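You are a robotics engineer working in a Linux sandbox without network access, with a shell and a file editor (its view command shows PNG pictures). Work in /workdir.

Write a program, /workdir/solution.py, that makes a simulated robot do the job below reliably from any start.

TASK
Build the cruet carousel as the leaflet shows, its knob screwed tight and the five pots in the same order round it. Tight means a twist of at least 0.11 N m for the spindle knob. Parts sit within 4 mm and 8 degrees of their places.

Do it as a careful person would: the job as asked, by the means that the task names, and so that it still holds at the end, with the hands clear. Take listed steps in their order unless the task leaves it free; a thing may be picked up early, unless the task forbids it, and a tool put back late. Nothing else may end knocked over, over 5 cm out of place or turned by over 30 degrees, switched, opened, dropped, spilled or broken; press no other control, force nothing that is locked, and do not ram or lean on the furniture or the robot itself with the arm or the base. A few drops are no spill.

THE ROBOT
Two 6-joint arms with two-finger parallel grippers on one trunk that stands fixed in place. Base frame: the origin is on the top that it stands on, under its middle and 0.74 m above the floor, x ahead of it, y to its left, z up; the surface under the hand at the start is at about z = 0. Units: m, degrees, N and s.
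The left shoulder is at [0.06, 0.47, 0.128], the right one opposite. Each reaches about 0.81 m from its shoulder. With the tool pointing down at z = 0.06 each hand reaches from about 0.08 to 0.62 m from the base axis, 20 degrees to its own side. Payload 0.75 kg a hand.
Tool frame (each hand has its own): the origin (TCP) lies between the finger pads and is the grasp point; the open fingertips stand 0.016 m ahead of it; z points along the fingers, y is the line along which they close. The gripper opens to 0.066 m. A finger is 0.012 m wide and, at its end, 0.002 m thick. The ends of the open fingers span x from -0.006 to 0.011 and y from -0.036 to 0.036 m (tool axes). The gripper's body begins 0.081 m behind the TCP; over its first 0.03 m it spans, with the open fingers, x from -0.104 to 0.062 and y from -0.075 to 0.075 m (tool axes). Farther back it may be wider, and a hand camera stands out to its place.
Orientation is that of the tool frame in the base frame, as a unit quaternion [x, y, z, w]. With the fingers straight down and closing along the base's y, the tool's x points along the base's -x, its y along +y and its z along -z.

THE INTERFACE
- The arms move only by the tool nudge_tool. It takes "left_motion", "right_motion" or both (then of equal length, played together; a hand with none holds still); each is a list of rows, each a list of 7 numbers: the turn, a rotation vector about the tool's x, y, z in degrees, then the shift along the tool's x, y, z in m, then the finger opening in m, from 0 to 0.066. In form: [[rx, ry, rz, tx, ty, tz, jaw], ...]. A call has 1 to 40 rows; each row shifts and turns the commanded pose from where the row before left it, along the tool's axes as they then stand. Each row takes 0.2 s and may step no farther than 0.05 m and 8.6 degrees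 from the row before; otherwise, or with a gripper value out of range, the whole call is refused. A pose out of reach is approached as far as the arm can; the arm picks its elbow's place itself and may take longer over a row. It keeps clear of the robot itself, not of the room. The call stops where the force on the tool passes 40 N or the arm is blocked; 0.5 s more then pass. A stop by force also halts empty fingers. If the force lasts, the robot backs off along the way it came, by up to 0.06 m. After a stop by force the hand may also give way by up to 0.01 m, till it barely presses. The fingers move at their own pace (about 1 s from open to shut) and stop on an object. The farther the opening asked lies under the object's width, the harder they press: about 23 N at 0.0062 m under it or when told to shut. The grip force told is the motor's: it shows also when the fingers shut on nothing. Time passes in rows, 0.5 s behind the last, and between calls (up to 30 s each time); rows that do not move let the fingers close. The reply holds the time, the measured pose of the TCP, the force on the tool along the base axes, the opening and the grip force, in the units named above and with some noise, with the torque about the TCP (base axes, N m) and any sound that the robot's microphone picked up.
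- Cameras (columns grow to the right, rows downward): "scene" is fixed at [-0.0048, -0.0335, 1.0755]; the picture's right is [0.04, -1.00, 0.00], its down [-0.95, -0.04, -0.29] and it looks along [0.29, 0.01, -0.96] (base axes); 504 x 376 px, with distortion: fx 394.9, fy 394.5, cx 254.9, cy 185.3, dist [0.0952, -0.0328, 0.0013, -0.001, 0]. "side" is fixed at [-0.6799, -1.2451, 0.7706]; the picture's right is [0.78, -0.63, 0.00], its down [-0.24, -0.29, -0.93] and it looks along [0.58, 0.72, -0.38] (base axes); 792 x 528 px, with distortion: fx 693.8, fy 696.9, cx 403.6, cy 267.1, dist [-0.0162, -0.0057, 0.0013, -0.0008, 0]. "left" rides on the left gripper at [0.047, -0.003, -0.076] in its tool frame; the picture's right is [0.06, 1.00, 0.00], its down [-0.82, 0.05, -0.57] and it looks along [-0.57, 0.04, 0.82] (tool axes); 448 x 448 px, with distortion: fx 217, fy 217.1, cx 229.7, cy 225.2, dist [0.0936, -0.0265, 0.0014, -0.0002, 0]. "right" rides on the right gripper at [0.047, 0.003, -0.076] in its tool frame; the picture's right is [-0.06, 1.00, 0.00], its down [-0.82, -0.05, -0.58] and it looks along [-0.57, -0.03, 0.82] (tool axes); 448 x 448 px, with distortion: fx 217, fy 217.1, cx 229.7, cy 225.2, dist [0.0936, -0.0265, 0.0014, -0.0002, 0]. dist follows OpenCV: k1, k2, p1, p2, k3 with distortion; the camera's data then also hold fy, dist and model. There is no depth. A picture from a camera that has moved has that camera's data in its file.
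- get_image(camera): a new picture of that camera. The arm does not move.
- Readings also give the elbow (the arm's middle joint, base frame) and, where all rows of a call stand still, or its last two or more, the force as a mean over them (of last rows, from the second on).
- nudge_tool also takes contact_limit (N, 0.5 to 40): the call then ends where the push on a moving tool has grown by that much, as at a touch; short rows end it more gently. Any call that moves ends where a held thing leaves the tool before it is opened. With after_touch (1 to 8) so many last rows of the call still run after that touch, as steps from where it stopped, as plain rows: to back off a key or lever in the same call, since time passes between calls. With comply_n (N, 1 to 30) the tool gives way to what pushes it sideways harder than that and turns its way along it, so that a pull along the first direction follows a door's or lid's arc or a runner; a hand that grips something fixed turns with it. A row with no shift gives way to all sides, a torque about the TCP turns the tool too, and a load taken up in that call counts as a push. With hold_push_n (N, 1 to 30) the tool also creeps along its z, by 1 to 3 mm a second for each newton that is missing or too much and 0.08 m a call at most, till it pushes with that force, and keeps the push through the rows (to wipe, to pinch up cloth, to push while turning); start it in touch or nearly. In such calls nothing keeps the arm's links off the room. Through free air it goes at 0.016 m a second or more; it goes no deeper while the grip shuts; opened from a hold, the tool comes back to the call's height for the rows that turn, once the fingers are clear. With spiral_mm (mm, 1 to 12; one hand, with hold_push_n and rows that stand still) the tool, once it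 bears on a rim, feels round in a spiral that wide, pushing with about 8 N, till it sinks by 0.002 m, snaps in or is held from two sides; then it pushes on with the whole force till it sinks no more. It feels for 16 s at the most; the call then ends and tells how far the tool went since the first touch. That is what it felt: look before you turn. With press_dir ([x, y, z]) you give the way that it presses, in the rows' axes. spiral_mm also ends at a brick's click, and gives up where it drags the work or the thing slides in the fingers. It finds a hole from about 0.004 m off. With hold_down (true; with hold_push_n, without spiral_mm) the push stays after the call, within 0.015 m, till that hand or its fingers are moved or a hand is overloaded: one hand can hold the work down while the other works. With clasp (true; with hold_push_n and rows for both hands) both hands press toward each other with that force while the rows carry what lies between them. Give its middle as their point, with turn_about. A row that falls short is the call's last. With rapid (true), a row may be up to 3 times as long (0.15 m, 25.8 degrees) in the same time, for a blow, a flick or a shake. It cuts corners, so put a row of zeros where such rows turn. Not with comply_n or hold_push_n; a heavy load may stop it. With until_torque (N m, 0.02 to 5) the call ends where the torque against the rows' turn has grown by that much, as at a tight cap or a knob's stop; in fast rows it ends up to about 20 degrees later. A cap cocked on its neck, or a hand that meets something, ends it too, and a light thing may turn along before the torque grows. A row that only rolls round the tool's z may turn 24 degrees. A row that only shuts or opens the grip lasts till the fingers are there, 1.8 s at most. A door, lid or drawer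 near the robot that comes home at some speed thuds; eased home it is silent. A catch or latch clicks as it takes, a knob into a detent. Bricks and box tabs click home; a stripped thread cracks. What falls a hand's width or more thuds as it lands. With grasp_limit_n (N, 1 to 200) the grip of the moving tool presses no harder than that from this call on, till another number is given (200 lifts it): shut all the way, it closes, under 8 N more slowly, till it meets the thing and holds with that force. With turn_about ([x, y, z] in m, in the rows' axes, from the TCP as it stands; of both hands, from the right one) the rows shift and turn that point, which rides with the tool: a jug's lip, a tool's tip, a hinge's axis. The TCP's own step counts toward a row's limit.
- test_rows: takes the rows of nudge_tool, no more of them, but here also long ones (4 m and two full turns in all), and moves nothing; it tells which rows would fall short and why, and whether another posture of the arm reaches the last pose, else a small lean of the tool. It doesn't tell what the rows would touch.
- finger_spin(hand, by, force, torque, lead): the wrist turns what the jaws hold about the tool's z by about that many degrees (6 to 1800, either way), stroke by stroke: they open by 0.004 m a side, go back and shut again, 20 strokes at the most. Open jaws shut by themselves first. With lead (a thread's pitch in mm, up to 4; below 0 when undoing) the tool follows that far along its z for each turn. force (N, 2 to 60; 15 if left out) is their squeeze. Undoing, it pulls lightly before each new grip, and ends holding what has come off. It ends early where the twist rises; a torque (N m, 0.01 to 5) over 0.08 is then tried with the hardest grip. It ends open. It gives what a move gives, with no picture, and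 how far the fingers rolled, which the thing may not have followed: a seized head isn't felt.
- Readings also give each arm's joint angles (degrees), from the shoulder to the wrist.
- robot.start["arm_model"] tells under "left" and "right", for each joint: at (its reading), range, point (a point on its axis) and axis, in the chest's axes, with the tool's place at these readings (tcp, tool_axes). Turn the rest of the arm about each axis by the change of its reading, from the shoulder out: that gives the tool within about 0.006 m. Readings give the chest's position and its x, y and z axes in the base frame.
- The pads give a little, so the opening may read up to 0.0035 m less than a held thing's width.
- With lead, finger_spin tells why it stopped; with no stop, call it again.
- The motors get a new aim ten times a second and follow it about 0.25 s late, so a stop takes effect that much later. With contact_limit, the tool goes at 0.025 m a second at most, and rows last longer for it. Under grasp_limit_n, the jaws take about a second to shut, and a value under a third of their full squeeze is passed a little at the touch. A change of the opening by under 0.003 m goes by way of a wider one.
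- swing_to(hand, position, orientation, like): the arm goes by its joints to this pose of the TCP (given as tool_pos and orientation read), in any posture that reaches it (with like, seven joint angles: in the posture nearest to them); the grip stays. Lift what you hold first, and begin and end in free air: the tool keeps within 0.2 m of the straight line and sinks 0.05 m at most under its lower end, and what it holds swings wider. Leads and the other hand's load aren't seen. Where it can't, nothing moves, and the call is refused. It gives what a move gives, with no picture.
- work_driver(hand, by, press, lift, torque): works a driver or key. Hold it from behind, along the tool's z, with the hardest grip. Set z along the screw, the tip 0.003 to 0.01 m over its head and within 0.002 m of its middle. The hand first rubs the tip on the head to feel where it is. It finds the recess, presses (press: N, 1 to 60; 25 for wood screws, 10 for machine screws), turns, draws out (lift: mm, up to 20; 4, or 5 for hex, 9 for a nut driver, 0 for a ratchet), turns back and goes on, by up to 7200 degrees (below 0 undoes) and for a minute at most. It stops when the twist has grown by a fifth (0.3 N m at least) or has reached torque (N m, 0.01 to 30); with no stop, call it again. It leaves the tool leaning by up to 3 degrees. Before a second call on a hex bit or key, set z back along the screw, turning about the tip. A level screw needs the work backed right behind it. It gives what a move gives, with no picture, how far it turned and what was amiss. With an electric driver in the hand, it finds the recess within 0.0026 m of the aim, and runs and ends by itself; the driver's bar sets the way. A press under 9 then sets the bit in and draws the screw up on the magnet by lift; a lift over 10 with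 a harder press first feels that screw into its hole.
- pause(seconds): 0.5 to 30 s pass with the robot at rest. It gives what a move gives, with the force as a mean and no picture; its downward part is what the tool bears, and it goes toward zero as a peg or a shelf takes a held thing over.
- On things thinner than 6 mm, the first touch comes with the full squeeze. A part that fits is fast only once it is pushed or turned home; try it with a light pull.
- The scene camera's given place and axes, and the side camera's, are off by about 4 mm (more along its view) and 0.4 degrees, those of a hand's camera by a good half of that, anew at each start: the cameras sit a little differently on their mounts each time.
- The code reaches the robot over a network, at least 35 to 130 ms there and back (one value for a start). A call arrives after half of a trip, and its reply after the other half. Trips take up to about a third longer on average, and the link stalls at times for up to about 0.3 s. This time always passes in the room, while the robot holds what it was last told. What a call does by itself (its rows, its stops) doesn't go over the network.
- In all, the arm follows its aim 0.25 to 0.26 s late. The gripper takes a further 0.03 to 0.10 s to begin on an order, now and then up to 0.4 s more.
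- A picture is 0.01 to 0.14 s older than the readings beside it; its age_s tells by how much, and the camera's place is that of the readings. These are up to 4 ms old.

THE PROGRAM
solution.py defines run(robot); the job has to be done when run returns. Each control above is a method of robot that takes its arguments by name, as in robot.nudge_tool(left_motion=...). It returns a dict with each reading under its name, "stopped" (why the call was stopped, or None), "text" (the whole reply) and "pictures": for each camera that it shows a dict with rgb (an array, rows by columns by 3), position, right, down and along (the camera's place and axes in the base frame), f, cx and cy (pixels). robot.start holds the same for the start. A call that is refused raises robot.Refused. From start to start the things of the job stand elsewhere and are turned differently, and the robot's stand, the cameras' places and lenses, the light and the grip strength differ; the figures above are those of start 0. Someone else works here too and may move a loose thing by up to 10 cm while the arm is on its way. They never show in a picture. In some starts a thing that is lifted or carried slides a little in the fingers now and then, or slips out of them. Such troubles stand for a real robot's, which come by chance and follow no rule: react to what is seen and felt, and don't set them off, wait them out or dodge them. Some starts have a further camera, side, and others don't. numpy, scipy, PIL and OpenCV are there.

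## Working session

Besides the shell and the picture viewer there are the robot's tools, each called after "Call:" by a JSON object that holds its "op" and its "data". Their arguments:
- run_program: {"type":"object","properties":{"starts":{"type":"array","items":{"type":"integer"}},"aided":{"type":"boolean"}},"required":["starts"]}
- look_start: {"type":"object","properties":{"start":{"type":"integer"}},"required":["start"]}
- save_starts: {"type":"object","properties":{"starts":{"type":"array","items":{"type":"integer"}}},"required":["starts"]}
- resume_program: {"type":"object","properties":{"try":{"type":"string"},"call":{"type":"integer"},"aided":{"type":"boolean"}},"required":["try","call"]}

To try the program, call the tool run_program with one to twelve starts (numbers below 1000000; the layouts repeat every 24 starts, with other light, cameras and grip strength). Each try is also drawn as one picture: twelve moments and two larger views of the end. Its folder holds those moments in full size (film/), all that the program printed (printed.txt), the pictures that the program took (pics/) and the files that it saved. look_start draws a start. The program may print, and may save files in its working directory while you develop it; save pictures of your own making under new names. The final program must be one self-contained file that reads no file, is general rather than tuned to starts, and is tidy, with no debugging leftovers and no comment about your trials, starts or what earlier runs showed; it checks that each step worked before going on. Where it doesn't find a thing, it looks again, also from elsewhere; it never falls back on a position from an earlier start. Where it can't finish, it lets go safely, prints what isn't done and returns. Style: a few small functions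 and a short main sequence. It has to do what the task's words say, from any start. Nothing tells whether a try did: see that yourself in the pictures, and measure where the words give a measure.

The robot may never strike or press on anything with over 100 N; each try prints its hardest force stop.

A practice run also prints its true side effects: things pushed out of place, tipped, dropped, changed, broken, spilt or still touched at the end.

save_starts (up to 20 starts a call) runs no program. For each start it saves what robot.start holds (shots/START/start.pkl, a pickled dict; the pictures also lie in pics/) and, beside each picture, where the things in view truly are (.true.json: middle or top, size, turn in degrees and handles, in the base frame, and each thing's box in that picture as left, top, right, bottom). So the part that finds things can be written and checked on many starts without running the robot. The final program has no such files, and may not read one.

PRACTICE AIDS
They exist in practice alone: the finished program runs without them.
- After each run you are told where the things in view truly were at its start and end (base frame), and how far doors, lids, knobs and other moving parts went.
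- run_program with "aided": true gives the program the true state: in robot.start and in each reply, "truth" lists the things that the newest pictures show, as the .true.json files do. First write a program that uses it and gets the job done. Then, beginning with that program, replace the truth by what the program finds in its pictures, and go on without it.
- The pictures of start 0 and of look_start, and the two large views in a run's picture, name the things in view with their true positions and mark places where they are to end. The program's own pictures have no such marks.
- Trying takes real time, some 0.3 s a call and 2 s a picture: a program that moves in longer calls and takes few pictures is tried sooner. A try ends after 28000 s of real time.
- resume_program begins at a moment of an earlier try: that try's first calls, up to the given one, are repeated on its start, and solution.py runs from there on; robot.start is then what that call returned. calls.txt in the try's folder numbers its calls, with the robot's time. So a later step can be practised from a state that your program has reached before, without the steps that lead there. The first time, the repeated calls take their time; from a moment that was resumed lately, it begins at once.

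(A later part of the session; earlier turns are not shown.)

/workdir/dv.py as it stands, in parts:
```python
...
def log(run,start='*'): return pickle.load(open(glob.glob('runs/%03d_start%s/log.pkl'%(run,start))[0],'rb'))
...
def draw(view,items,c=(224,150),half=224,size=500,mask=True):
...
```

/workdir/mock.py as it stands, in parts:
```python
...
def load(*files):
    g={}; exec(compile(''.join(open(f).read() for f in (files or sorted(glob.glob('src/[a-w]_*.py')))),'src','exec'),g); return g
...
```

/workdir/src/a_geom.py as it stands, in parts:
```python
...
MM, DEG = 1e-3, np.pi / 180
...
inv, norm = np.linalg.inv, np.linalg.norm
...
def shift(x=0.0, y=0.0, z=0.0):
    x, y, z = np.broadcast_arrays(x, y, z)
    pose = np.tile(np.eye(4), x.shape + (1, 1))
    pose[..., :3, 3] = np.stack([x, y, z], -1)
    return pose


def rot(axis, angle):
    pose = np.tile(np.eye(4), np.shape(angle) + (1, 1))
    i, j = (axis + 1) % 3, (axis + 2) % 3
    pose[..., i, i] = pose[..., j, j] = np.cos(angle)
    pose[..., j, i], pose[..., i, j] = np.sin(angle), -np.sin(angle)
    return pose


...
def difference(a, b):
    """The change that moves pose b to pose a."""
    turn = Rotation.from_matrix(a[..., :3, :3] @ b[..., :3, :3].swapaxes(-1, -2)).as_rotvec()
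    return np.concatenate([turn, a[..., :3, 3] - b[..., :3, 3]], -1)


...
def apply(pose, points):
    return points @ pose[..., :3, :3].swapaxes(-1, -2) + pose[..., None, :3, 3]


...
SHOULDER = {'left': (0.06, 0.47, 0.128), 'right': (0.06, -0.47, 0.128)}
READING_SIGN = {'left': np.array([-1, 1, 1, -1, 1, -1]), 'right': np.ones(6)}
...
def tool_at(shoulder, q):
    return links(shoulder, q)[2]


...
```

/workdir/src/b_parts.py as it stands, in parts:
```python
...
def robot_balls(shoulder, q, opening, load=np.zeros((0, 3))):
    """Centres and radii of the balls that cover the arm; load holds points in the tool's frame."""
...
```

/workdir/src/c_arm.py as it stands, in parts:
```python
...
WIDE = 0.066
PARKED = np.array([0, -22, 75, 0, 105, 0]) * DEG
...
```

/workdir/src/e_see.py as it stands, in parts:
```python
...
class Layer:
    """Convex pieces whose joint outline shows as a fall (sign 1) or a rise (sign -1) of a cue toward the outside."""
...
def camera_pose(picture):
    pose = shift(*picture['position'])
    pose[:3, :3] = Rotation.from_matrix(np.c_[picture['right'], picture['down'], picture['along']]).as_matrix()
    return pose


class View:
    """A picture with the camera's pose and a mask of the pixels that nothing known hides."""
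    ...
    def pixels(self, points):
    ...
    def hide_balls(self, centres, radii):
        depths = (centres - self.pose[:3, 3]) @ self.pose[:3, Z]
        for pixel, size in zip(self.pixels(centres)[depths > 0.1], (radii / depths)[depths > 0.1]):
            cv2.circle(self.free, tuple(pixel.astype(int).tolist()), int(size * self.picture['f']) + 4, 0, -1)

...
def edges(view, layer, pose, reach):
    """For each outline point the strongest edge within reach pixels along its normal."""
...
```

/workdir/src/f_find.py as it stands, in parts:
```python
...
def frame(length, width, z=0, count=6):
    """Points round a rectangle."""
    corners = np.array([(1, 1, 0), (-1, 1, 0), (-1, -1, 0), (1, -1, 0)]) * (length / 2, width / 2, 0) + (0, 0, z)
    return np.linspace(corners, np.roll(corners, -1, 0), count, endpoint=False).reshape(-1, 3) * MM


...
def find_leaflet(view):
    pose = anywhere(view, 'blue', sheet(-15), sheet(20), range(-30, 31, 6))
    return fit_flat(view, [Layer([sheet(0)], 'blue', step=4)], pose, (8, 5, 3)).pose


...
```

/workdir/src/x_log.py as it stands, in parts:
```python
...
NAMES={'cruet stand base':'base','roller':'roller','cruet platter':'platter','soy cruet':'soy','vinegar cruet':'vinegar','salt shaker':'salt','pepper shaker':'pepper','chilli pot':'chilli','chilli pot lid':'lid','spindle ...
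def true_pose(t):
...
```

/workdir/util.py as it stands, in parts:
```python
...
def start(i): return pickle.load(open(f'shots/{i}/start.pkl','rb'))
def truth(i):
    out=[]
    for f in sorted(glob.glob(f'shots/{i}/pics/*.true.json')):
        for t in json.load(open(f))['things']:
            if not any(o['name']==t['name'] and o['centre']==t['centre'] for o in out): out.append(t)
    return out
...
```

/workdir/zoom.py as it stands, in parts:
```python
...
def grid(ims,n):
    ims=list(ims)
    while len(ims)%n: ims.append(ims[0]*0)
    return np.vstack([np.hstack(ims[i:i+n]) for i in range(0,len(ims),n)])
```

```bash
cd /workdir && cat src/x_log.py src/y_aided.py m1.py m4.py dv.py t23.py t18.py; ls runs | tail -20
```

```text
# ---- development only
import pickle, time, traceback
np.set_printoptions(precision=2, suppress=True, linewidth=200)
LOG = []
def note(*a):
    def f(x):
        if isinstance(x, np.ndarray) and x.shape == (6,): return str(x[:3] / DEG) + str(x[3:] / MM)
        return '%.4g' % x if isinstance(x, float) else str(x)
    print('#%d' % Spy.calls, *map(f, a), file=open('notes.txt', 'a'), flush=True)
class Spy:
    calls = 0
    def __init__(s, robot): s.robot, s.start, s.Refused, s.truth, s.world = robot, robot.start, robot.Refused, robot.start.get('truth'), None
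    def __getattr__(s, name):
        def call(**kw):
            r = getattr(s.robot, name)(**kw); Spy.calls += 1
            if 'truth' in r: s.truth = r['truth']
            e = dict(n=Spy.calls, name=name, kw=kw, r=r)
            if s.world:
                e['arms'] = {a.side: dict(read=a.read, aim=a.aim, way=a.way, known=a.aim_known, errors=a.errors.copy(), width=a.width, held=a.held and a.held.kind, in_hand=a.in_hand) for a in s.world.arms}
                e['things'] = [(t.kind, t.pose.copy(), t.fitted) for t in s.world.things]
            LOG.append(e)
            if r.get('stopped'): note('STOPPED', name, r['stopped'])
            return r
        return call
def save_log(): pickle.dump(LOG, open('log.pkl', 'wb'))
NAMES={'cruet stand base':'base','roller':'roller','cruet platter':'platter','soy cruet':'soy','vinegar cruet':'vinegar','salt shaker':'salt','pepper shaker':'pepper','chilli pot':'chilli','chilli pot lid':'lid','spindle knob':'knob','cruet carousel leaflet':'leaflet','roller tray':'roller tray','platter tray':'platter tray'}
def true_pose(t):
    k=NAMES[t['name']]; c=t['centre']; yaw=np.radians(t['yaw']); h=t['size'][2]
    if k=='roller': return shift(*c)@rot(2,yaw)@rot(1,np.pi/2)
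    if k=='leaflet': return shift(c[0],c[1],0)@rot(2,yaw+np.pi/2)@shift(-0.0965,0,0)
    if 'tray' in k or k=='platter': yaw+=np.pi/2
    if t['tilt']>60: return shift(*c)@rot(2,yaw)@rot(0,np.pi/2)@shift(z=-h/2)
    T=shift(*c)@rot(2,yaw)@shift(z=-h/2)
    if k in('soy','vinegar'): T=T@shift(x=-0.001)
    return T
ARM_STATE = ('errors', 'sightings', 'lag', 'lag_doubt', 'way', 'jaw', 'in_hand', 'read', 'width', 'aim', 'aim_known', 'turned_at', 'mount')
def checkpoint(world, name):
    note('checkpoint', name)
    pickle.dump(dict(n=Spy.calls, arms=[{k: getattr(a, k) for k in ARM_STATE} for a in world.arms], held=[a.held and world.things.index(a.held) for a in world.arms],
                     things=[dict(vars(t)) for t in world.things], extra={k: v for k, v in vars(world).items() if k not in ('robot', 'arms', 'things')}), open('ckpt_%s.pkl' % name, 'wb'))
def restored(robot, path):
    c = pickle.load(open(path, 'rb')); robot = Spy(robot); Spy.calls = c['n']
    world = robot.world = World.__new__(World); world.robot = robot; vars(world).update(c['extra']); world.things, world.arms = [], []
    for t in c['things']: world.things.append(Thing(t['kind'], t['pose'])); vars(world.things[-1]).update(t)
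    for side, state, held in zip(SHOULDER, c['arms'], c['held']):
        a = Arm.__new__(Arm); a.robot, a.side = robot, side; vars(a).update(state); a.held = None if held is None else world.things[held]; world.arms.append(a)
    return world
BASE_DOUBT = 0.5 * MM
def things_of(truth): return [Thing(NAMES[t['name']], true_pose(t)) for t in (truth['things'] if isinstance(truth, dict) else truth) if t['name'] in NAMES]
def true_near(world, kind, pose):
    c = [t for t in things_of(world.robot.truth) if t.kind == kind]
    return min(c, key=lambda t: apart(t.pose, pose)).pose if c else None
def observe(world, arm, view, thing):
    if thing.kind in ('platter', 'base'):
        f = (fit_platter if thing.kind == 'platter' else fit_base)(view, thing.pose, 1 * DEG, 3 * MM); note('fit', thing.kind, f.support, f.count, difference(f.pose, thing.pose)); thing.pose = f.pose
    else:
        p = true_near(world, thing.kind, thing.pose)
        if p is not None: thing.pose = p
def check_hold(world, arm, view, holder):
    kind = arm.held.kind; pose = arm.tool @ arm.in_hand
    if kind == 'platter':
        f = fit(view, PLATTER, pose, [4 * DEG] * 3 + [3 * MM] * 3, (12, 8, 6, 4, 3, 2, 2)); note('held platter', f.support, f.count, difference(f.pose, pose)); arm.in_hand = inv(arm.tool) @ f.pose
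        return
    for s in arm.held.solids: view.hide(apply(arm.tool @ arm.in_hand, surface_points(SOLIDS[kind])), 5)
    off = np.zeros(3)
    if holder and holder.kind in ('base', 'platter'):
        for t in world.all(*POTS, 'knob'):
            if t.fitted: view.hide(apply(t.pose, surface_points(SOLIDS[t.kind])), 3)
        f = (fit_platter if holder.kind == 'platter' else fit_base)(view, holder.pose, 1 * DEG, 3 * MM); note('fit', holder.kind, f.support, f.count, difference(f.pose, holder.pose))
        if f.support > 0.5:
            if holder.kind == 'platter': f.pose = level(f.pose, 0.0437)
            holder.pose = f.pose; t = true_near(world, holder.kind, holder.pose)
            if t is not None: off = (f.pose - t)[:3, 3]
    t = true_near(world, kind, pose)
    if t is not None:
        d = t[:3, 3] + off - pose[:3, 3]; note('held', kind, 'off', off / MM, 'slip in tool', arm.tool[:3, :3].T @ d / MM, 'axis', heading(pose, Z) / DEG, heading(t, Z) / DEG)
        if kind == 'roller': arm.in_hand = inv(arm.tool) @ shift(*d) @ pose
def start_aided(robot):
    robot = Spy(robot); world = robot.world = World(robot)
    for arm in world.arms:
        up = joints_for(arm.shoulder, shift(z=0.06) @ arm.tool, True); arm.restore_aim(); travel(world, arm, PARKED)
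    robot.get_image(camera='scene')
    world.things = things_of(robot.truth)
    if not world.all('roller tray'):
        x, y, a = TRAYS[tuple(np.round(world.one('base').pose[:2, 3], 3))]; world.things.append(Thing('roller tray', shift(x, y) @ rot(2, a * DEG)))
    if not world.all('leaflet'):
        x, y, a = LAYOUTS[tuple(np.round(world.one('base').pose[:2, 3], 3))][1] or (0.51, 0, 0); world.things.append(Thing('leaflet', shift(x, y) @ rot(2, a)))
    return world
TRAYS = {(0.29, -0.037): (0.321, 0.245, 0), (0.365, 0.047): (0.371, 0.345, 0), (0.367, 0.069): (0.321, 0.345, 0), (0.238, 0.033): (0.321, 0.295, 0), (0.329, 0.019): (0.321, 0.295, 0), (0.35, 0.015): (0.321, 0.295, 0), (0.308, 0.01): (0.335, 0.285, -9), (0.343, 0.029): (0.321, 0.295, 0), (0.356, 0.004): (0.321, 0.295, 0), (0.23, 0.024): (0.321, 0.295, 0), (0.227, 0.005): (0.321, 0.295, 0), (0.282, 0.066): (0.371, 0.345, 0), (0.305, -0.061): (0.321, 0.245, 0)}
def survey(world):
    for arm in world.arms:
        if travel_between(arm.q, PARKED) > 0.1: travel(world, arm, PARKED)
    world.robot.get_image(camera='scene')
    for t in world.things:
        p = true_near(world, t.kind, t.pose)
        if p is not None and apart(p, t.pose) < 0.12 and not t.fitted:
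            if apart(p, t.pose) > 0.01: note('MOVED', t.kind, (p - t.pose)[:3, 3] / MM)
            if t.kind in ('base', 'platter'): t.pose = shift(*(p - t.pose)[:3, 3]) @ t.pose
            else: t.pose = p
LAYOUTS = {(0.29, -0.037): (0, []), (0.304, -0.045): (1, []), (0.3, -0.051): (2, []), (0.365, 0.047): (3, []), (0.367, 0.069): (4, []), (0.318, -0.013): (5, []), (0.288, -0.025): (6, []), (0.393, 0.051): (7, []), (0.198, 0.007): (8, []), (0.238, 0.033): (9, []), (0.308, 0.01): (14, []), (0.329, 0.019): (11, []), (0.354, 0.038): (12, []), (0.35, 0.015): (13, []), (0.343, 0.029): (15, []), (0.356, 0.004): (16, []), (0.337, -0.015): (17, []), (0.23, 0.024): (18, []), (0.353, 0.052): (19, []), (0.227, 0.005): (20, []), (0.282, 0.066): (21, []), (0.305, -0.061): (22, [0.507, -0.008, -0.07]), (0.283, -0.005): (23, [])}
RESUME = '/workdir/runs/012_start0/ckpt_161_knob.pkl'
def run(robot):
    try:
        if RESUME:
            world = restored(robot, RESUME)
            if not world.all('leaflet'): world.things.append(Thing('leaflet',shift(.606,-.052,0)@rot(2,-4*DEG)@shift(-0.0965,0,0)))
        else:
            world = start_aided(robot)
            for arm in world.arms[::-1]: learn_errors(world, arm)
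            checkpoint(world, 'rollers')
        if not all(r.fitted for r in world.all('roller')): fit_rollers(world)
        base, platter = world.one('base'), world.one('platter')
        if not platter.fitted:
            survey(world)
            look_at(world, world.arms[1], base, world.arms[1].q)
            install(world, platter, [Seat(base, shift(z=PLATTER_HEIGHT * MM))], slide_on)
        if not world.one('knob').fitted:
            platter.pose[2, 3] = 0.0437
            install(world, world.one('knob'), [Seat(platter, shift(z=(SHOULDER_HEIGHT - PLATTER_HEIGHT) * MM))], screw_on)
        fit_pots(world)
        install(world, world.one('lid'), [Seat(world.one('chilli'), shift(z=41 * MM))])
        survey(world)
    except Exception: traceback.print_exc()
    save_log()
def run(robot):
    try:
        world = start_aided(robot)
        for arm in world.arms[::-1]: learn_errors(world, arm)
        for arm, ys in zip(world.arms, ((0.15, 0.3, 0.45), (0, -0.15, -0.3))):
            make_room(world, arm); views = []
            for i, x in enumerate((0.03, 0.18, 0.33, 0.48, 0.63)):
                for y in ys[::1 - 2 * (i % 2)]:
                    spot = np.array([x, y, 0.0])
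                    if x > 0.45 and y < 0.1 or x < 0.1 and y > 0.4: continue
                    if any(v.shows(v.pixels(spot + lathe((60, 0), count=6))).all() for v in views): continue
                    try: travel(world, arm, viewpoint(world, arm, spot, 0.36, arm.q))
                    except Failed as e: note(x, y, e); continue
                    views.append(look(arm)); LOG[-1]['tag'] = 'sweep'
            note(arm.side, len(views))
            for t in sorted(world.all(*GRIPS), key=lambda t: t.pose[0, 3]):
                if t.kind != 'platter' and (t.pose[1, 3] > 0) == (arm.side == 'left'):
                    try: travel(world, arm, viewpoint(world, arm, t.solids[0][0][:3, 3], 0.19, arm.q))
                    except Failed as e: note(t.kind, e); continue
                    look(arm); LOG[-1]['tag'] = t.kind
    except Exception: traceback.print_exc()
    save_log()
import mock,pickle,numpy as np,cv2,glob,sys,time
from zoom import zoom,grid
S=mock.load(); globals().update(S)
np.set_printoptions(precision=2,suppress=True,linewidth=220)
def log(run,start='*'): return pickle.load(open(glob.glob('runs/%03d_start%s/log.pkl'%(run,start))[0],'rb'))
class FakeArm:
    def __init__(s,e,errors=None):
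        s.side=e['kw']['camera']; a=e['arms'][s.side]; s.read=a['read']; s.errors=a['errors'] if errors is None else errors; s.width=a['width']; s.in_hand=a['in_hand']; s.kind=a['held']
        s.errors=np.r_[s.errors,0,0,0][:17]; s.shoulder=SHOULDER[s.side]+s.errors[14:]
        s.robot=s; s.e=e; s.q=true_joints(s.read,s.errors); s.tool=tool_at(s.shoulder,s.q)
    def get_image(s,camera): return s.e['r']
def view_of(e,errors=None): a=FakeArm(e,errors); return look(a),a
def tr(e,kind=None):
    t=e['r'].get('truth') or []; t=t['things'] if isinstance(t,dict) else t
    return [(mock.NAMES[x['name']],mock.true_pose(S,x)) for x in t if x['name'] in mock.NAMES and kind in (None,mock.NAMES[x['name']])]
def draw(view,items,c=(224,150),half=224,size=500,mask=True):
    rgb=view.picture['rgb'].copy()
    im,M=zoom(rgb,c[0],c[1],half,size)
    if mask:
        for k in cv2.findContours(1-view.free,cv2.RETR_LIST,cv2.CHAIN_APPROX_NONE)[0]: cv2.polylines(im,[np.round(k[:,0]@M[:,:2].T+M[:,2]).astype(np.int32)],True,(120,120,0),1)
    for layers,pose,col in items:
        for l in layers:
            for u in outline(view,l,pose)[1]@M[:,:2].T+M[:,2]:
                if 0<=u[0]<size-1 and 0<=u[1]<size-1: im[int(u[1]+.5),int(u[0]+.5)]=col
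    return im
from dv import *
from util import start,truth
ims=[]
def wrap(a,p): return (a+p/2)%p-p/2
for i in list(range(24))+list(range(100,120)):
    s=start(i); pic=s['pictures']['scene']; v=View(pic,camera_pose(pic)); t0=time.time()
    T={mock.NAMES[t['name']]:mock.true_pose(S,t) for t in truth(i)}
    for side in SHOULDER:
        q=np.array(s[side+'_joint angles'])[[0,1,3,4,5,6]]*READING_SIGN[side]*DEG
        c,r=robot_balls(SHOULDER[side],q,WIDE); v.hide_balls(c,r+0.01)
    v.hide_solids(list(POLE)+MOUNTS)
    F={'leaflet':find_leaflet(v)}; v.hide(apply(F['leaflet'],sheet(3)))
    F['roller tray'],F['platter tray']=find_trays(v); b=find_base(v); p=find_platter(v,5*MM); F['base'],F['platter']=b.pose,p.pose
    line='%d %.1fs b%.2f/%d p%.2f/%d'%(i,time.time()-t0,b.support,b.count,p.support,p.count)
    for k,per in (('leaflet',360),('roller tray',360),('platter tray',180),('base',60),('platter',72)):
        line+=' | %3.0f %3.0f'%(apart(F[k],T[k])/MM,wrap((heading(F[k])-heading(T[k]))/DEG,per)) if k in T else ' |   -   -'
    print(line)
    im=draw(v,[([Layer([sheet(0)],'blue')],F['leaflet'],(255,0,255)),([TRAY_RIM,CRADLE_POSTS],F['roller tray'],(255,0,0)),([TRAY_RIM],F['platter tray'],(255,0,0)),([DISC,FORKS],F['base'],(0,0,255)),(PLATTER,F['platter'],(0,255,0))],(252,188),252,504)[64:-64]
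    cv2.putText(im,str(i),(2,14),0,0.5,(0,255,255)); ims.append(im)
pickle.dump(ims,open('v/ims.pkl','wb'))
from t9 import *
ims=[]
for run in (10,11,12,16):
  for e in log(run,0):
    if e['name']!='get_image' or e['kw']['camera']=='scene' or 'arms' not in e: continue
    v,a=view_of(e)
    if not a.kind or a.kind=='platter' or not tr(e,a.kind): continue
    k=a.kind; p=a.tool@a.in_hand; T=a.tool; t=time.time()
    hk='base' if k=='roller' else 'platter'
    v.hide(apply(p,surface_points(SOLIDS[k])),5)
    for kk,pp,ft in e['things']:
        if ft and kk in POTS+('knob',): v.hide(apply(pp,surface_points(SOLIDS[kk])),3)
    hp=[x[1] for x in e['things'] if x[0]==hk][0]
    h=(fit_base if k=='roller' else fit_platter)(v,hp,0.5*DEG,3*MM)
    off=(h.pose-tr(e,hk)[0][1])[:3,3] if tr(e,hk) and h.support>0.5 else np.zeros(3)
    v=View(v.picture,v.pose)
    for side in (1,-1): v.hide(apply(T,(FINGER_HULL+(0,a.width/2+4*MM,0))*(1,side,1)),0)
    sc,q=search(v,SHAPES[k],p[None],0.010,T[:3,[X,Z]].T)
    f=fit(v,[SHAPES[k]],p,[1.5*DEG,1.5*DEG,1.5*DEG,3*MM,1*MM,4*MM],(4,3,2,1.5),q,axes=T[:3,:3])
    sc2,_=search(v,SHAPES[k],f.pose[None],0)
    d=difference(inv(T)@f.pose,a.in_hand); tp=min(tr(e,k),key=lambda x:apart(x[1],p))[1]
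    tt=T[:3,:3].T@((tp-p)[:3,3]+off)
    print(run,e['n'],k,'%.2f %.2f %.2f'%(sc,sc2,f.support),'h %.2f %d'%(h.support,h.count),(d[:3]/DEG).round(1),'true',(tt/MM).round(1),'err',((d[3:]-tt)/MM).round(1))
    if run>11: ims.append(draw(v,[([SHAPES[k]],f.pose,(255,0,255))],v.pixels(placed(f.pose,SOLIDS[k])[0][0][:3,3]) if k not in POTS else (229,240),130 if k in POTS else 50,300,False))
cv2.imwrite('v/c.png',grid(ims,7))
003_start7
004_start0
005_start0
006_start0
007_start0
008_start0
009_start0
010_start0
011_start0
012_start0
013_start0
014_start0
015_start0
016_start0
017_start15
017_start22
017_start27
017_start38
```

```bash
cd /workdir && cat mock.py zoom.py util.py; cat t9.py; python -c "
import pickle,cv2
from zoom import grid
ims=pickle.load(open('v/ims.pkl','rb'))
cv2.imwrite('v/c.png',grid(ims[:12],3))
"
```

```text
"""offline helpers: a World from the saved truth"""
import numpy as np, pickle, glob, json
from util import start, truth, top
NAMES={'cruet stand base':'base','roller':'roller','cruet platter':'platter','soy cruet':'soy','vinegar cruet':'vinegar','salt shaker':'salt','pepper shaker':'pepper','chilli pot':'chilli','chilli pot lid':'lid','spindle knob':'knob','cruet carousel leaflet':'leaflet','roller tray':'roller tray','platter tray':'platter tray'}
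def load(*files):
    g={}; exec(compile(''.join(open(f).read() for f in (files or sorted(glob.glob('src/[a-w]_*.py')))),'src','exec'),g); return g
def true_pose(S,t):
    shift,rot=S['shift'],S['rot']; k=NAMES[t['name']]; c=t['centre']; yaw=np.radians(t['yaw']); h=t['size'][2]
    if k=='roller': return shift(*c)@rot(2,yaw)@rot(1,np.pi/2)
    if k=='leaflet': return shift(c[0],c[1],0)@rot(2,yaw+np.pi/2)@shift(-0.0965,0,0)
    if 'tray' in k or k=='platter': yaw+=np.pi/2
    if t['tilt']>60: return shift(*c)@rot(2,yaw)@rot(0,np.pi/2)@shift(z=-h/2)
    T=shift(*c)@rot(2,yaw)@shift(z=-h/2)
    if k in('soy','vinegar'): T=T@shift(x=-0.001)
    return T
class R:
    def __init__(s,i): s.start=start(i)
TRAYS={0:(0.321,0.245,0),3:(0.371,0.345,0),4:(0.321,0.345,0),9:(0.321,0.295,0),11:(0.321,0.295,0),13:(0.321,0.295,0),14:(0.335,0.285,-9),15:(0.321,0.295,0),16:(0.321,0.295,0),18:(0.321,0.295,0),20:(0.321,0.295,0),21:(0.371,0.345,0),22:(0.321,0.245,0)}
def world(S,i):
    w=S['World'](R(i))
    for t in truth(i): w.things.append(S['Thing'](NAMES[t['name']],true_pose(S,t)))
    if not w.all('roller tray'):
        x,y,a=TRAYS[i]; w.things.append(S['Thing']('roller tray',S['shift'](x,y)@S['rot'](2,np.radians(a))))
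    return w
import cv2,numpy as np
def zoom(rgb,cx,cy,half,size=500,gamma=0.8):
    s=size/(2*half)
    M=np.array([[s,0,size/2-s*cx],[0,s,size/2-s*cy]])
    im=cv2.warpAffine(rgb,M,(size,size),flags=cv2.INTER_CUBIC)
    im=(255*(im/255.)**gamma).astype(np.uint8)
    return np.ascontiguousarray(im[:,:,::-1]),M
def grid(ims,n):
    ims=list(ims)
    while len(ims)%n: ims.append(ims[0]*0)
    return np.vstack([np.hstack(ims[i:i+n]) for i in range(0,len(ims),n)])
import pickle,json,glob,numpy as np,cv2
def start(i): return pickle.load(open(f'shots/{i}/start.pkl','rb'))
def truth(i):
    out=[]
    for f in sorted(glob.glob(f'shots/{i}/pics/*.true.json')):
        for t in json.load(open(f))['things']:
            if not any(o['name']==t['name'] and o['centre']==t['centre'] for o in out): out.append(t)
    return out
def project(p,P):
    P=np.asarray(P,float); d=P-np.asarray(p['position'])
    z=d@np.asarray(p['along']); x=d@np.asarray(p['right'])/z; y=d@np.asarray(p['down'])/z
    k1,k2,p1,p2,k3=p['dist']; r2=x*x+y*y; s=1+r2*(k1+r2*(k2+r2*k3))
    xd=x*s+2*p1*x*y+p2*(r2+2*x*x); yd=y*s+p1*(r2+2*y*y)+2*p2*x*y
    return np.stack([p['f']*xd+p['cx'],p['fy']*yd+p['cy']],-1)
def top(p,z=0.0,x0=-0.1,x1=0.75,y0=-0.6,y1=0.65,res=0.001):
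    X,Y=np.meshgrid(np.arange(x1,x0,-res),np.arange(y1,y0,-res),indexing='ij')
    uv=project(p,np.stack([X,Y,np.full_like(X,z)],-1)).astype(np.float32)
    return cv2.remap(p['rgb'],uv[...,0],uv[...,1],cv2.INTER_CUBIC)
from dv import *
FULL=pickle.load(open('full.pkl','rb'))
def samples(kinds,runs=((17,22),(17,15),(17,38),(17,27),(12,0),(16,0),(10,0))):
    for run,st in runs:
        for e in log(run,st):
            if e['name']!='get_image' or e['kw']['camera']=='scene' or 'arms' not in e: continue
            v,a=view_of(e,FULL.get((st,e['kw']['camera'])) if run==17 else None)
            if not a.errors.any(): continue
            for k,p in tr(e):
                if k in kinds:
                    mid=placed(p,SOLIDS[k])[0][0][:3,3]
                    yield run,st,e,v,a,k,p,norm(mid-v.pose[:3,3]),mid
if __name__=='__main__':
  ims=[]
  for run,st,e,v,a,k,p,r,mid in samples(sys.argv[1].split(','),((17,22),(17,15),(17,38),(17,27))):
    if e.get('tag')!=k or r>0.23 or norm(v.pixels(mid)-(229,130))>40: continue
    t=time.time()
    poses=shift(*p[:3,3])@rot(Z,around(36)/2*1)@rot(Y,np.pi/2) if k=='roller' else p[None]
    sc,q=search(v,SHAPES[k],poses[::2] if k=='roller' else poses,0.015)
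    t1=time.time()
    f=fit(v,[SHAPES[k]],q,[1*DEG,1*DEG,1,0.02,0.02,0.5*MM],(3,2,1.5))
    sc2,_=search(v,SHAPES[k],f.pose[None],0)
    print(st,k,'%.2f %.2f %.2f'%(sc,sc2,f.support),f.count,(f.pose-p)[:3,3]/MM,round((heading(f.pose,Z)-heading(p,Z)+np.pi/2)%np.pi/DEG-90,1) if k=='roller' else '','%.3f %.3f'%(t1-t,time.time()-t1))
    u=v.pixels(mid)
    ims.append(draw(v,[([SHAPES[k]],f.pose,(255,0,255))],u,30 if k=='roller' else 55,240))
  cv2.imwrite('v/c.png',grid(ims,8 if len(ims)>16 else 4))
```

View /workdir/v/c.png

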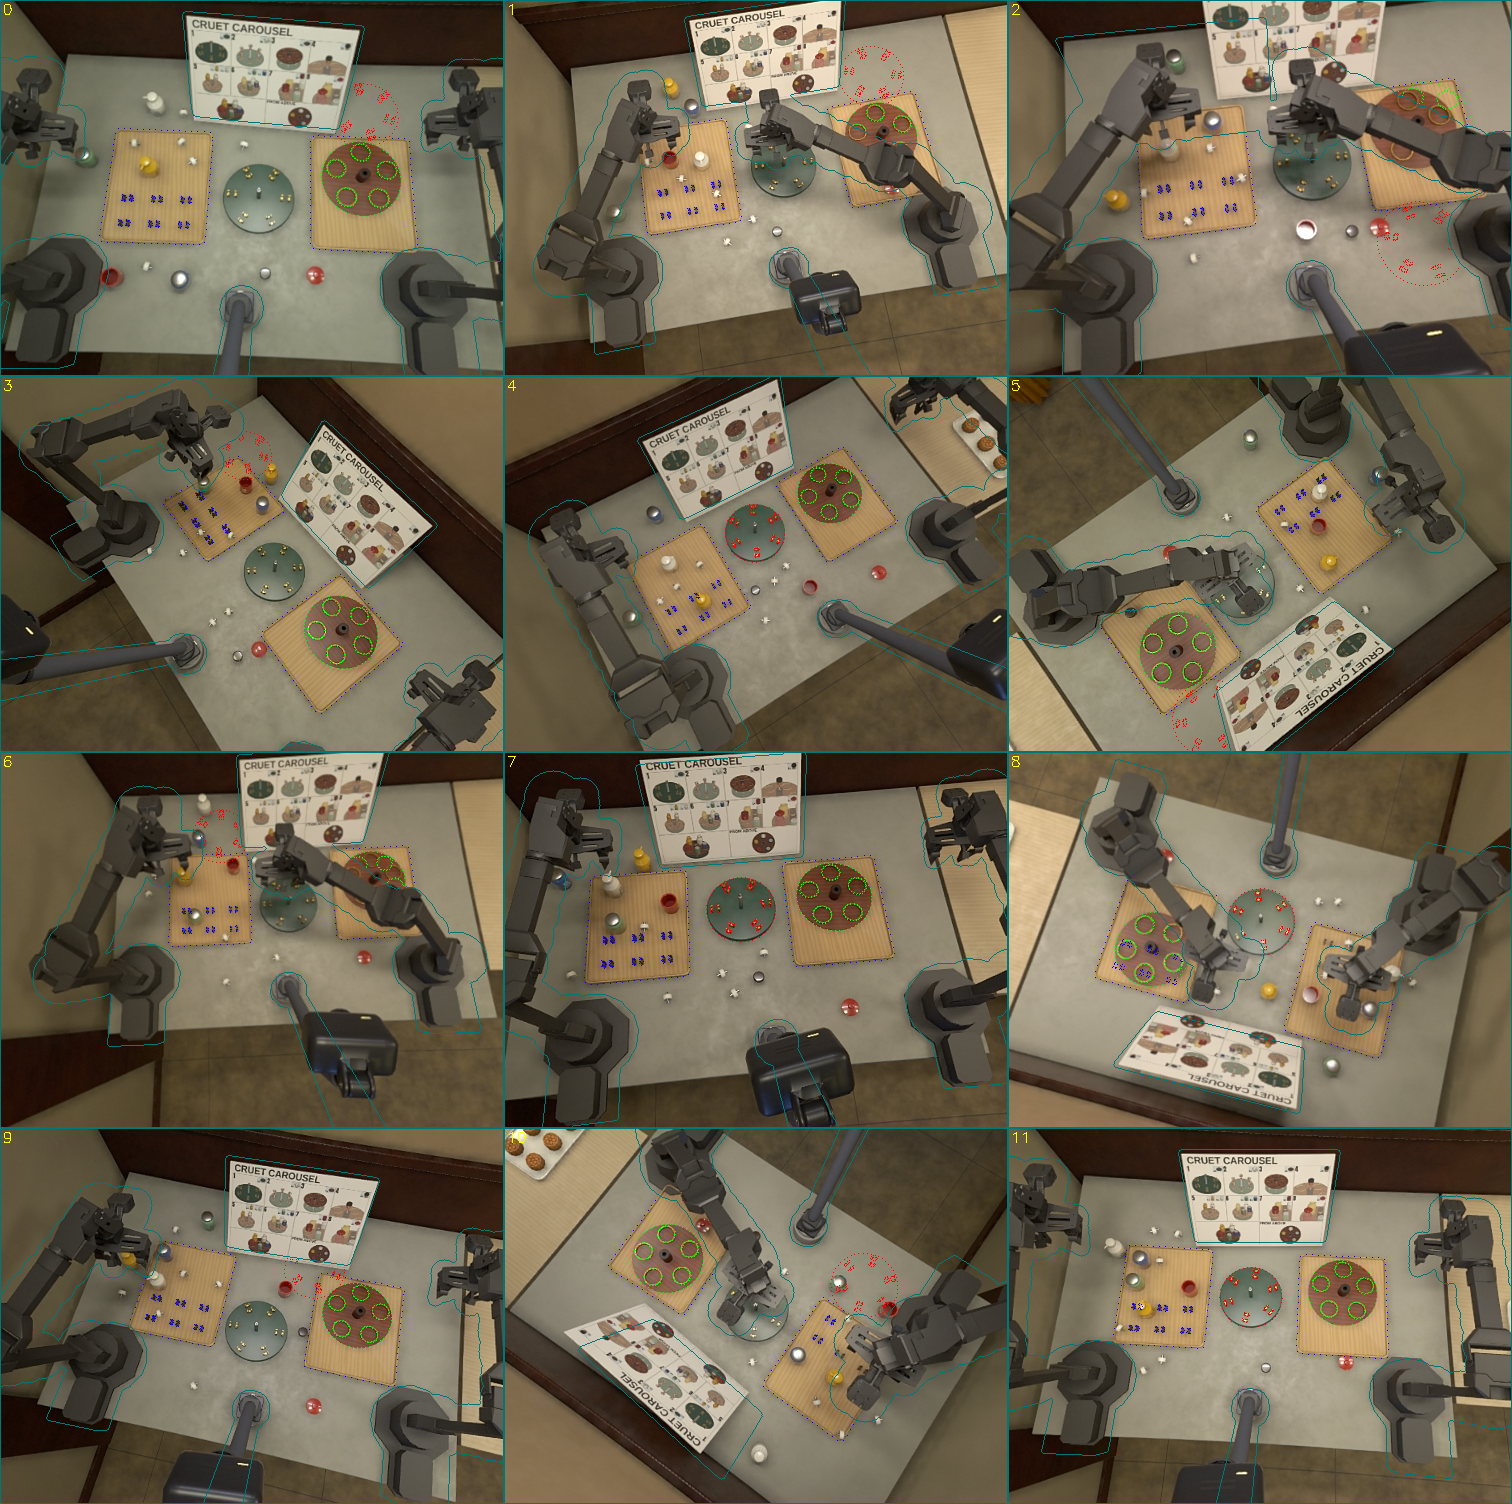

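```bash
cd /workdir && cat > t24.py <<'E'
from dv import *
from util import start,truth
from scipy.optimize import minimize
print(tool_at(SHOULDER['left'],PARKED))
items=[]
for i in [0,4,5,7,9,11,3,100,107,109,111,104]:
    s=start(i); T={mock.NAMES[t['name']]:t for t in truth(i)}
    if 'leaflet' not in T: continue
    if not items: print(T['leaflet'])
    tp=mock.true_pose(S,T['leaflet'])
    for cam in ('scene','side'):
        if cam not in s['pictures']: continue
        pic=s['pictures'][cam]; v=View(pic,camera_pose(pic))
        for side in SHOULDER:
            q=np.array(s[side+'_joint angles'])[[0,1,3,4,5,6]]*READING_SIGN[side]*DEG
            c,r=robot_balls(SHOULDER[side],q,WIDE); v.hide_balls(c,r+0.01)
        items.append((i,cam,v,tp))
        if cam=='scene':
            f=find_leaflet(v); print(i,difference(inv(tp)@f,np.eye(4))*[57,57,57,1e3,1e3,1e3])
def sh(x): return apply(shift(x[0]*MM,0,x[1]*MM)@rot(Y,-x[2]*DEG)@shift(x[3]/2*MM),frame(x[3],x[4]))
def cost(x):
    tot=0
    for i,cam,v,tp in items:
        pts,found,n,w=edges(v,Layer([sh(x)],'blue',step=4),tp,10)
        m=np.sum((v.pixels(apply(tp,pts))-found)*n,-1)
        tot+=np.sum(w*np.log(1+(m/2)**2))/max(w.sum(),1)
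    return tot
r=minimize(cost,[25,0,65,292,420],method='Powell',options=dict(xtol=0.3,ftol=1e-3)); print(r.x,r.fun,cost([0,0,65,292,420]))
ims=[draw(v,[([Layer([sh(r.x)],'blue',step=1.5)],tp,(255,0,255))],v.pixels(apply(tp,sh(r.x))).mean(0),130,400,False) for i,cam,v,tp in items[:8]]
cv2.imwrite('v/c.png',grid(ims,4))
E
python t24.py
```

```text
[[-0.93  0.    0.37  0.32]
 [ 0.    1.    0.    0.47]
 [-0.37  0.   -0.93  0.42]
 [ 0.    0.    0.    1.  ]]
{'name': 'cruet carousel leaflet', 'centre': [0.601, 0.006, 0.133], 'size': [0.42, 0.193, 0.265], 'yaw': -88.0, 'tilt': 0, 'foot_top_z': [0.0, 0.265], 'box': [-4, 218, 239, 420]}
104 [ 0.    0.    4.81 25.94 -0.58  0.  ]
[ 13.23  -1.16  60.41 304.02 409.77] 0.7821511728915025 2.7740168247032235
```

View /workdir/v/c.png

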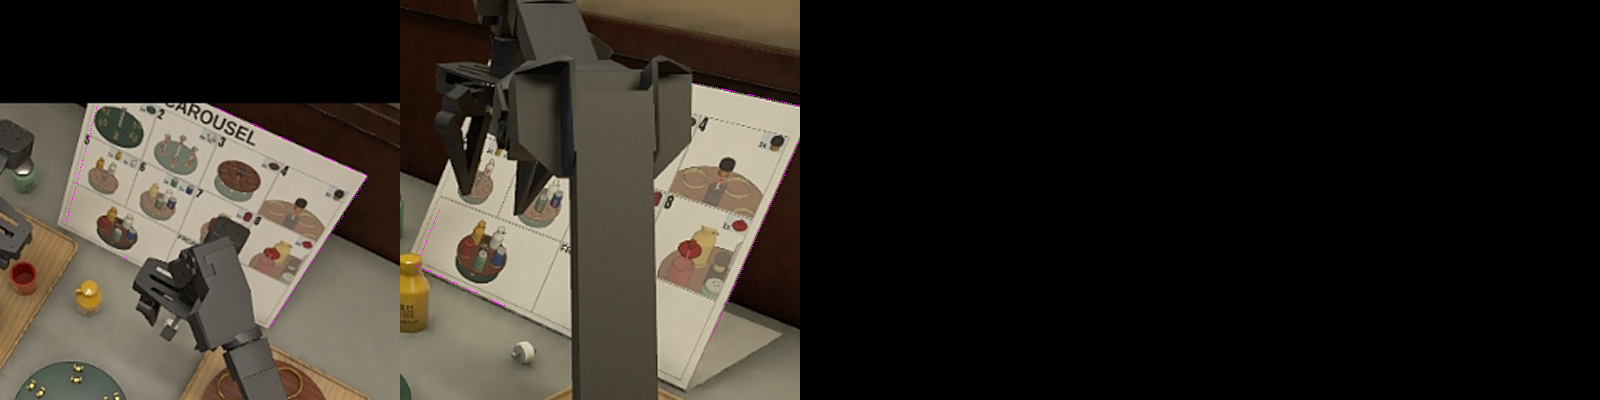

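```bash
cd /workdir && sed -i 's/for i in \[0,4,5,7,9,11,3,100,107,109,111,104\]/for i in list(range(24))+list(range(100,120))/; s/\[25,0,65,292,420\]/[8,0,63,297,420]/' t24.py && python t24.py
```

```text
[[-0.93  0.    0.37  0.32]
 [ 0.    1.    0.    0.47]
 [-0.37  0.   -0.93  0.42]
 [ 0.    0.    0.    1.  ]]
{'name': 'cruet carousel leaflet', 'centre': [0.603, -0.015, 0.133], 'size': [0.42, 0.193, 0.265], 'yaw': -94.0, 'tilt': 0, 'foot_top_z': [0.0, 0.265], 'box': [-4, 216, 184, 412]}
22 [ 0.   -0.   -0.27 38.45 -5.52  0.  ]
101 [-0.   -0.   -2.04 24.18  3.43  0.  ]
104 [ 0.    0.    4.81 25.94 -0.58  0.  ]
[  8.11   3.94  62.07 299.76 422.  ] 5.079637892299289 7.691138857935294
```

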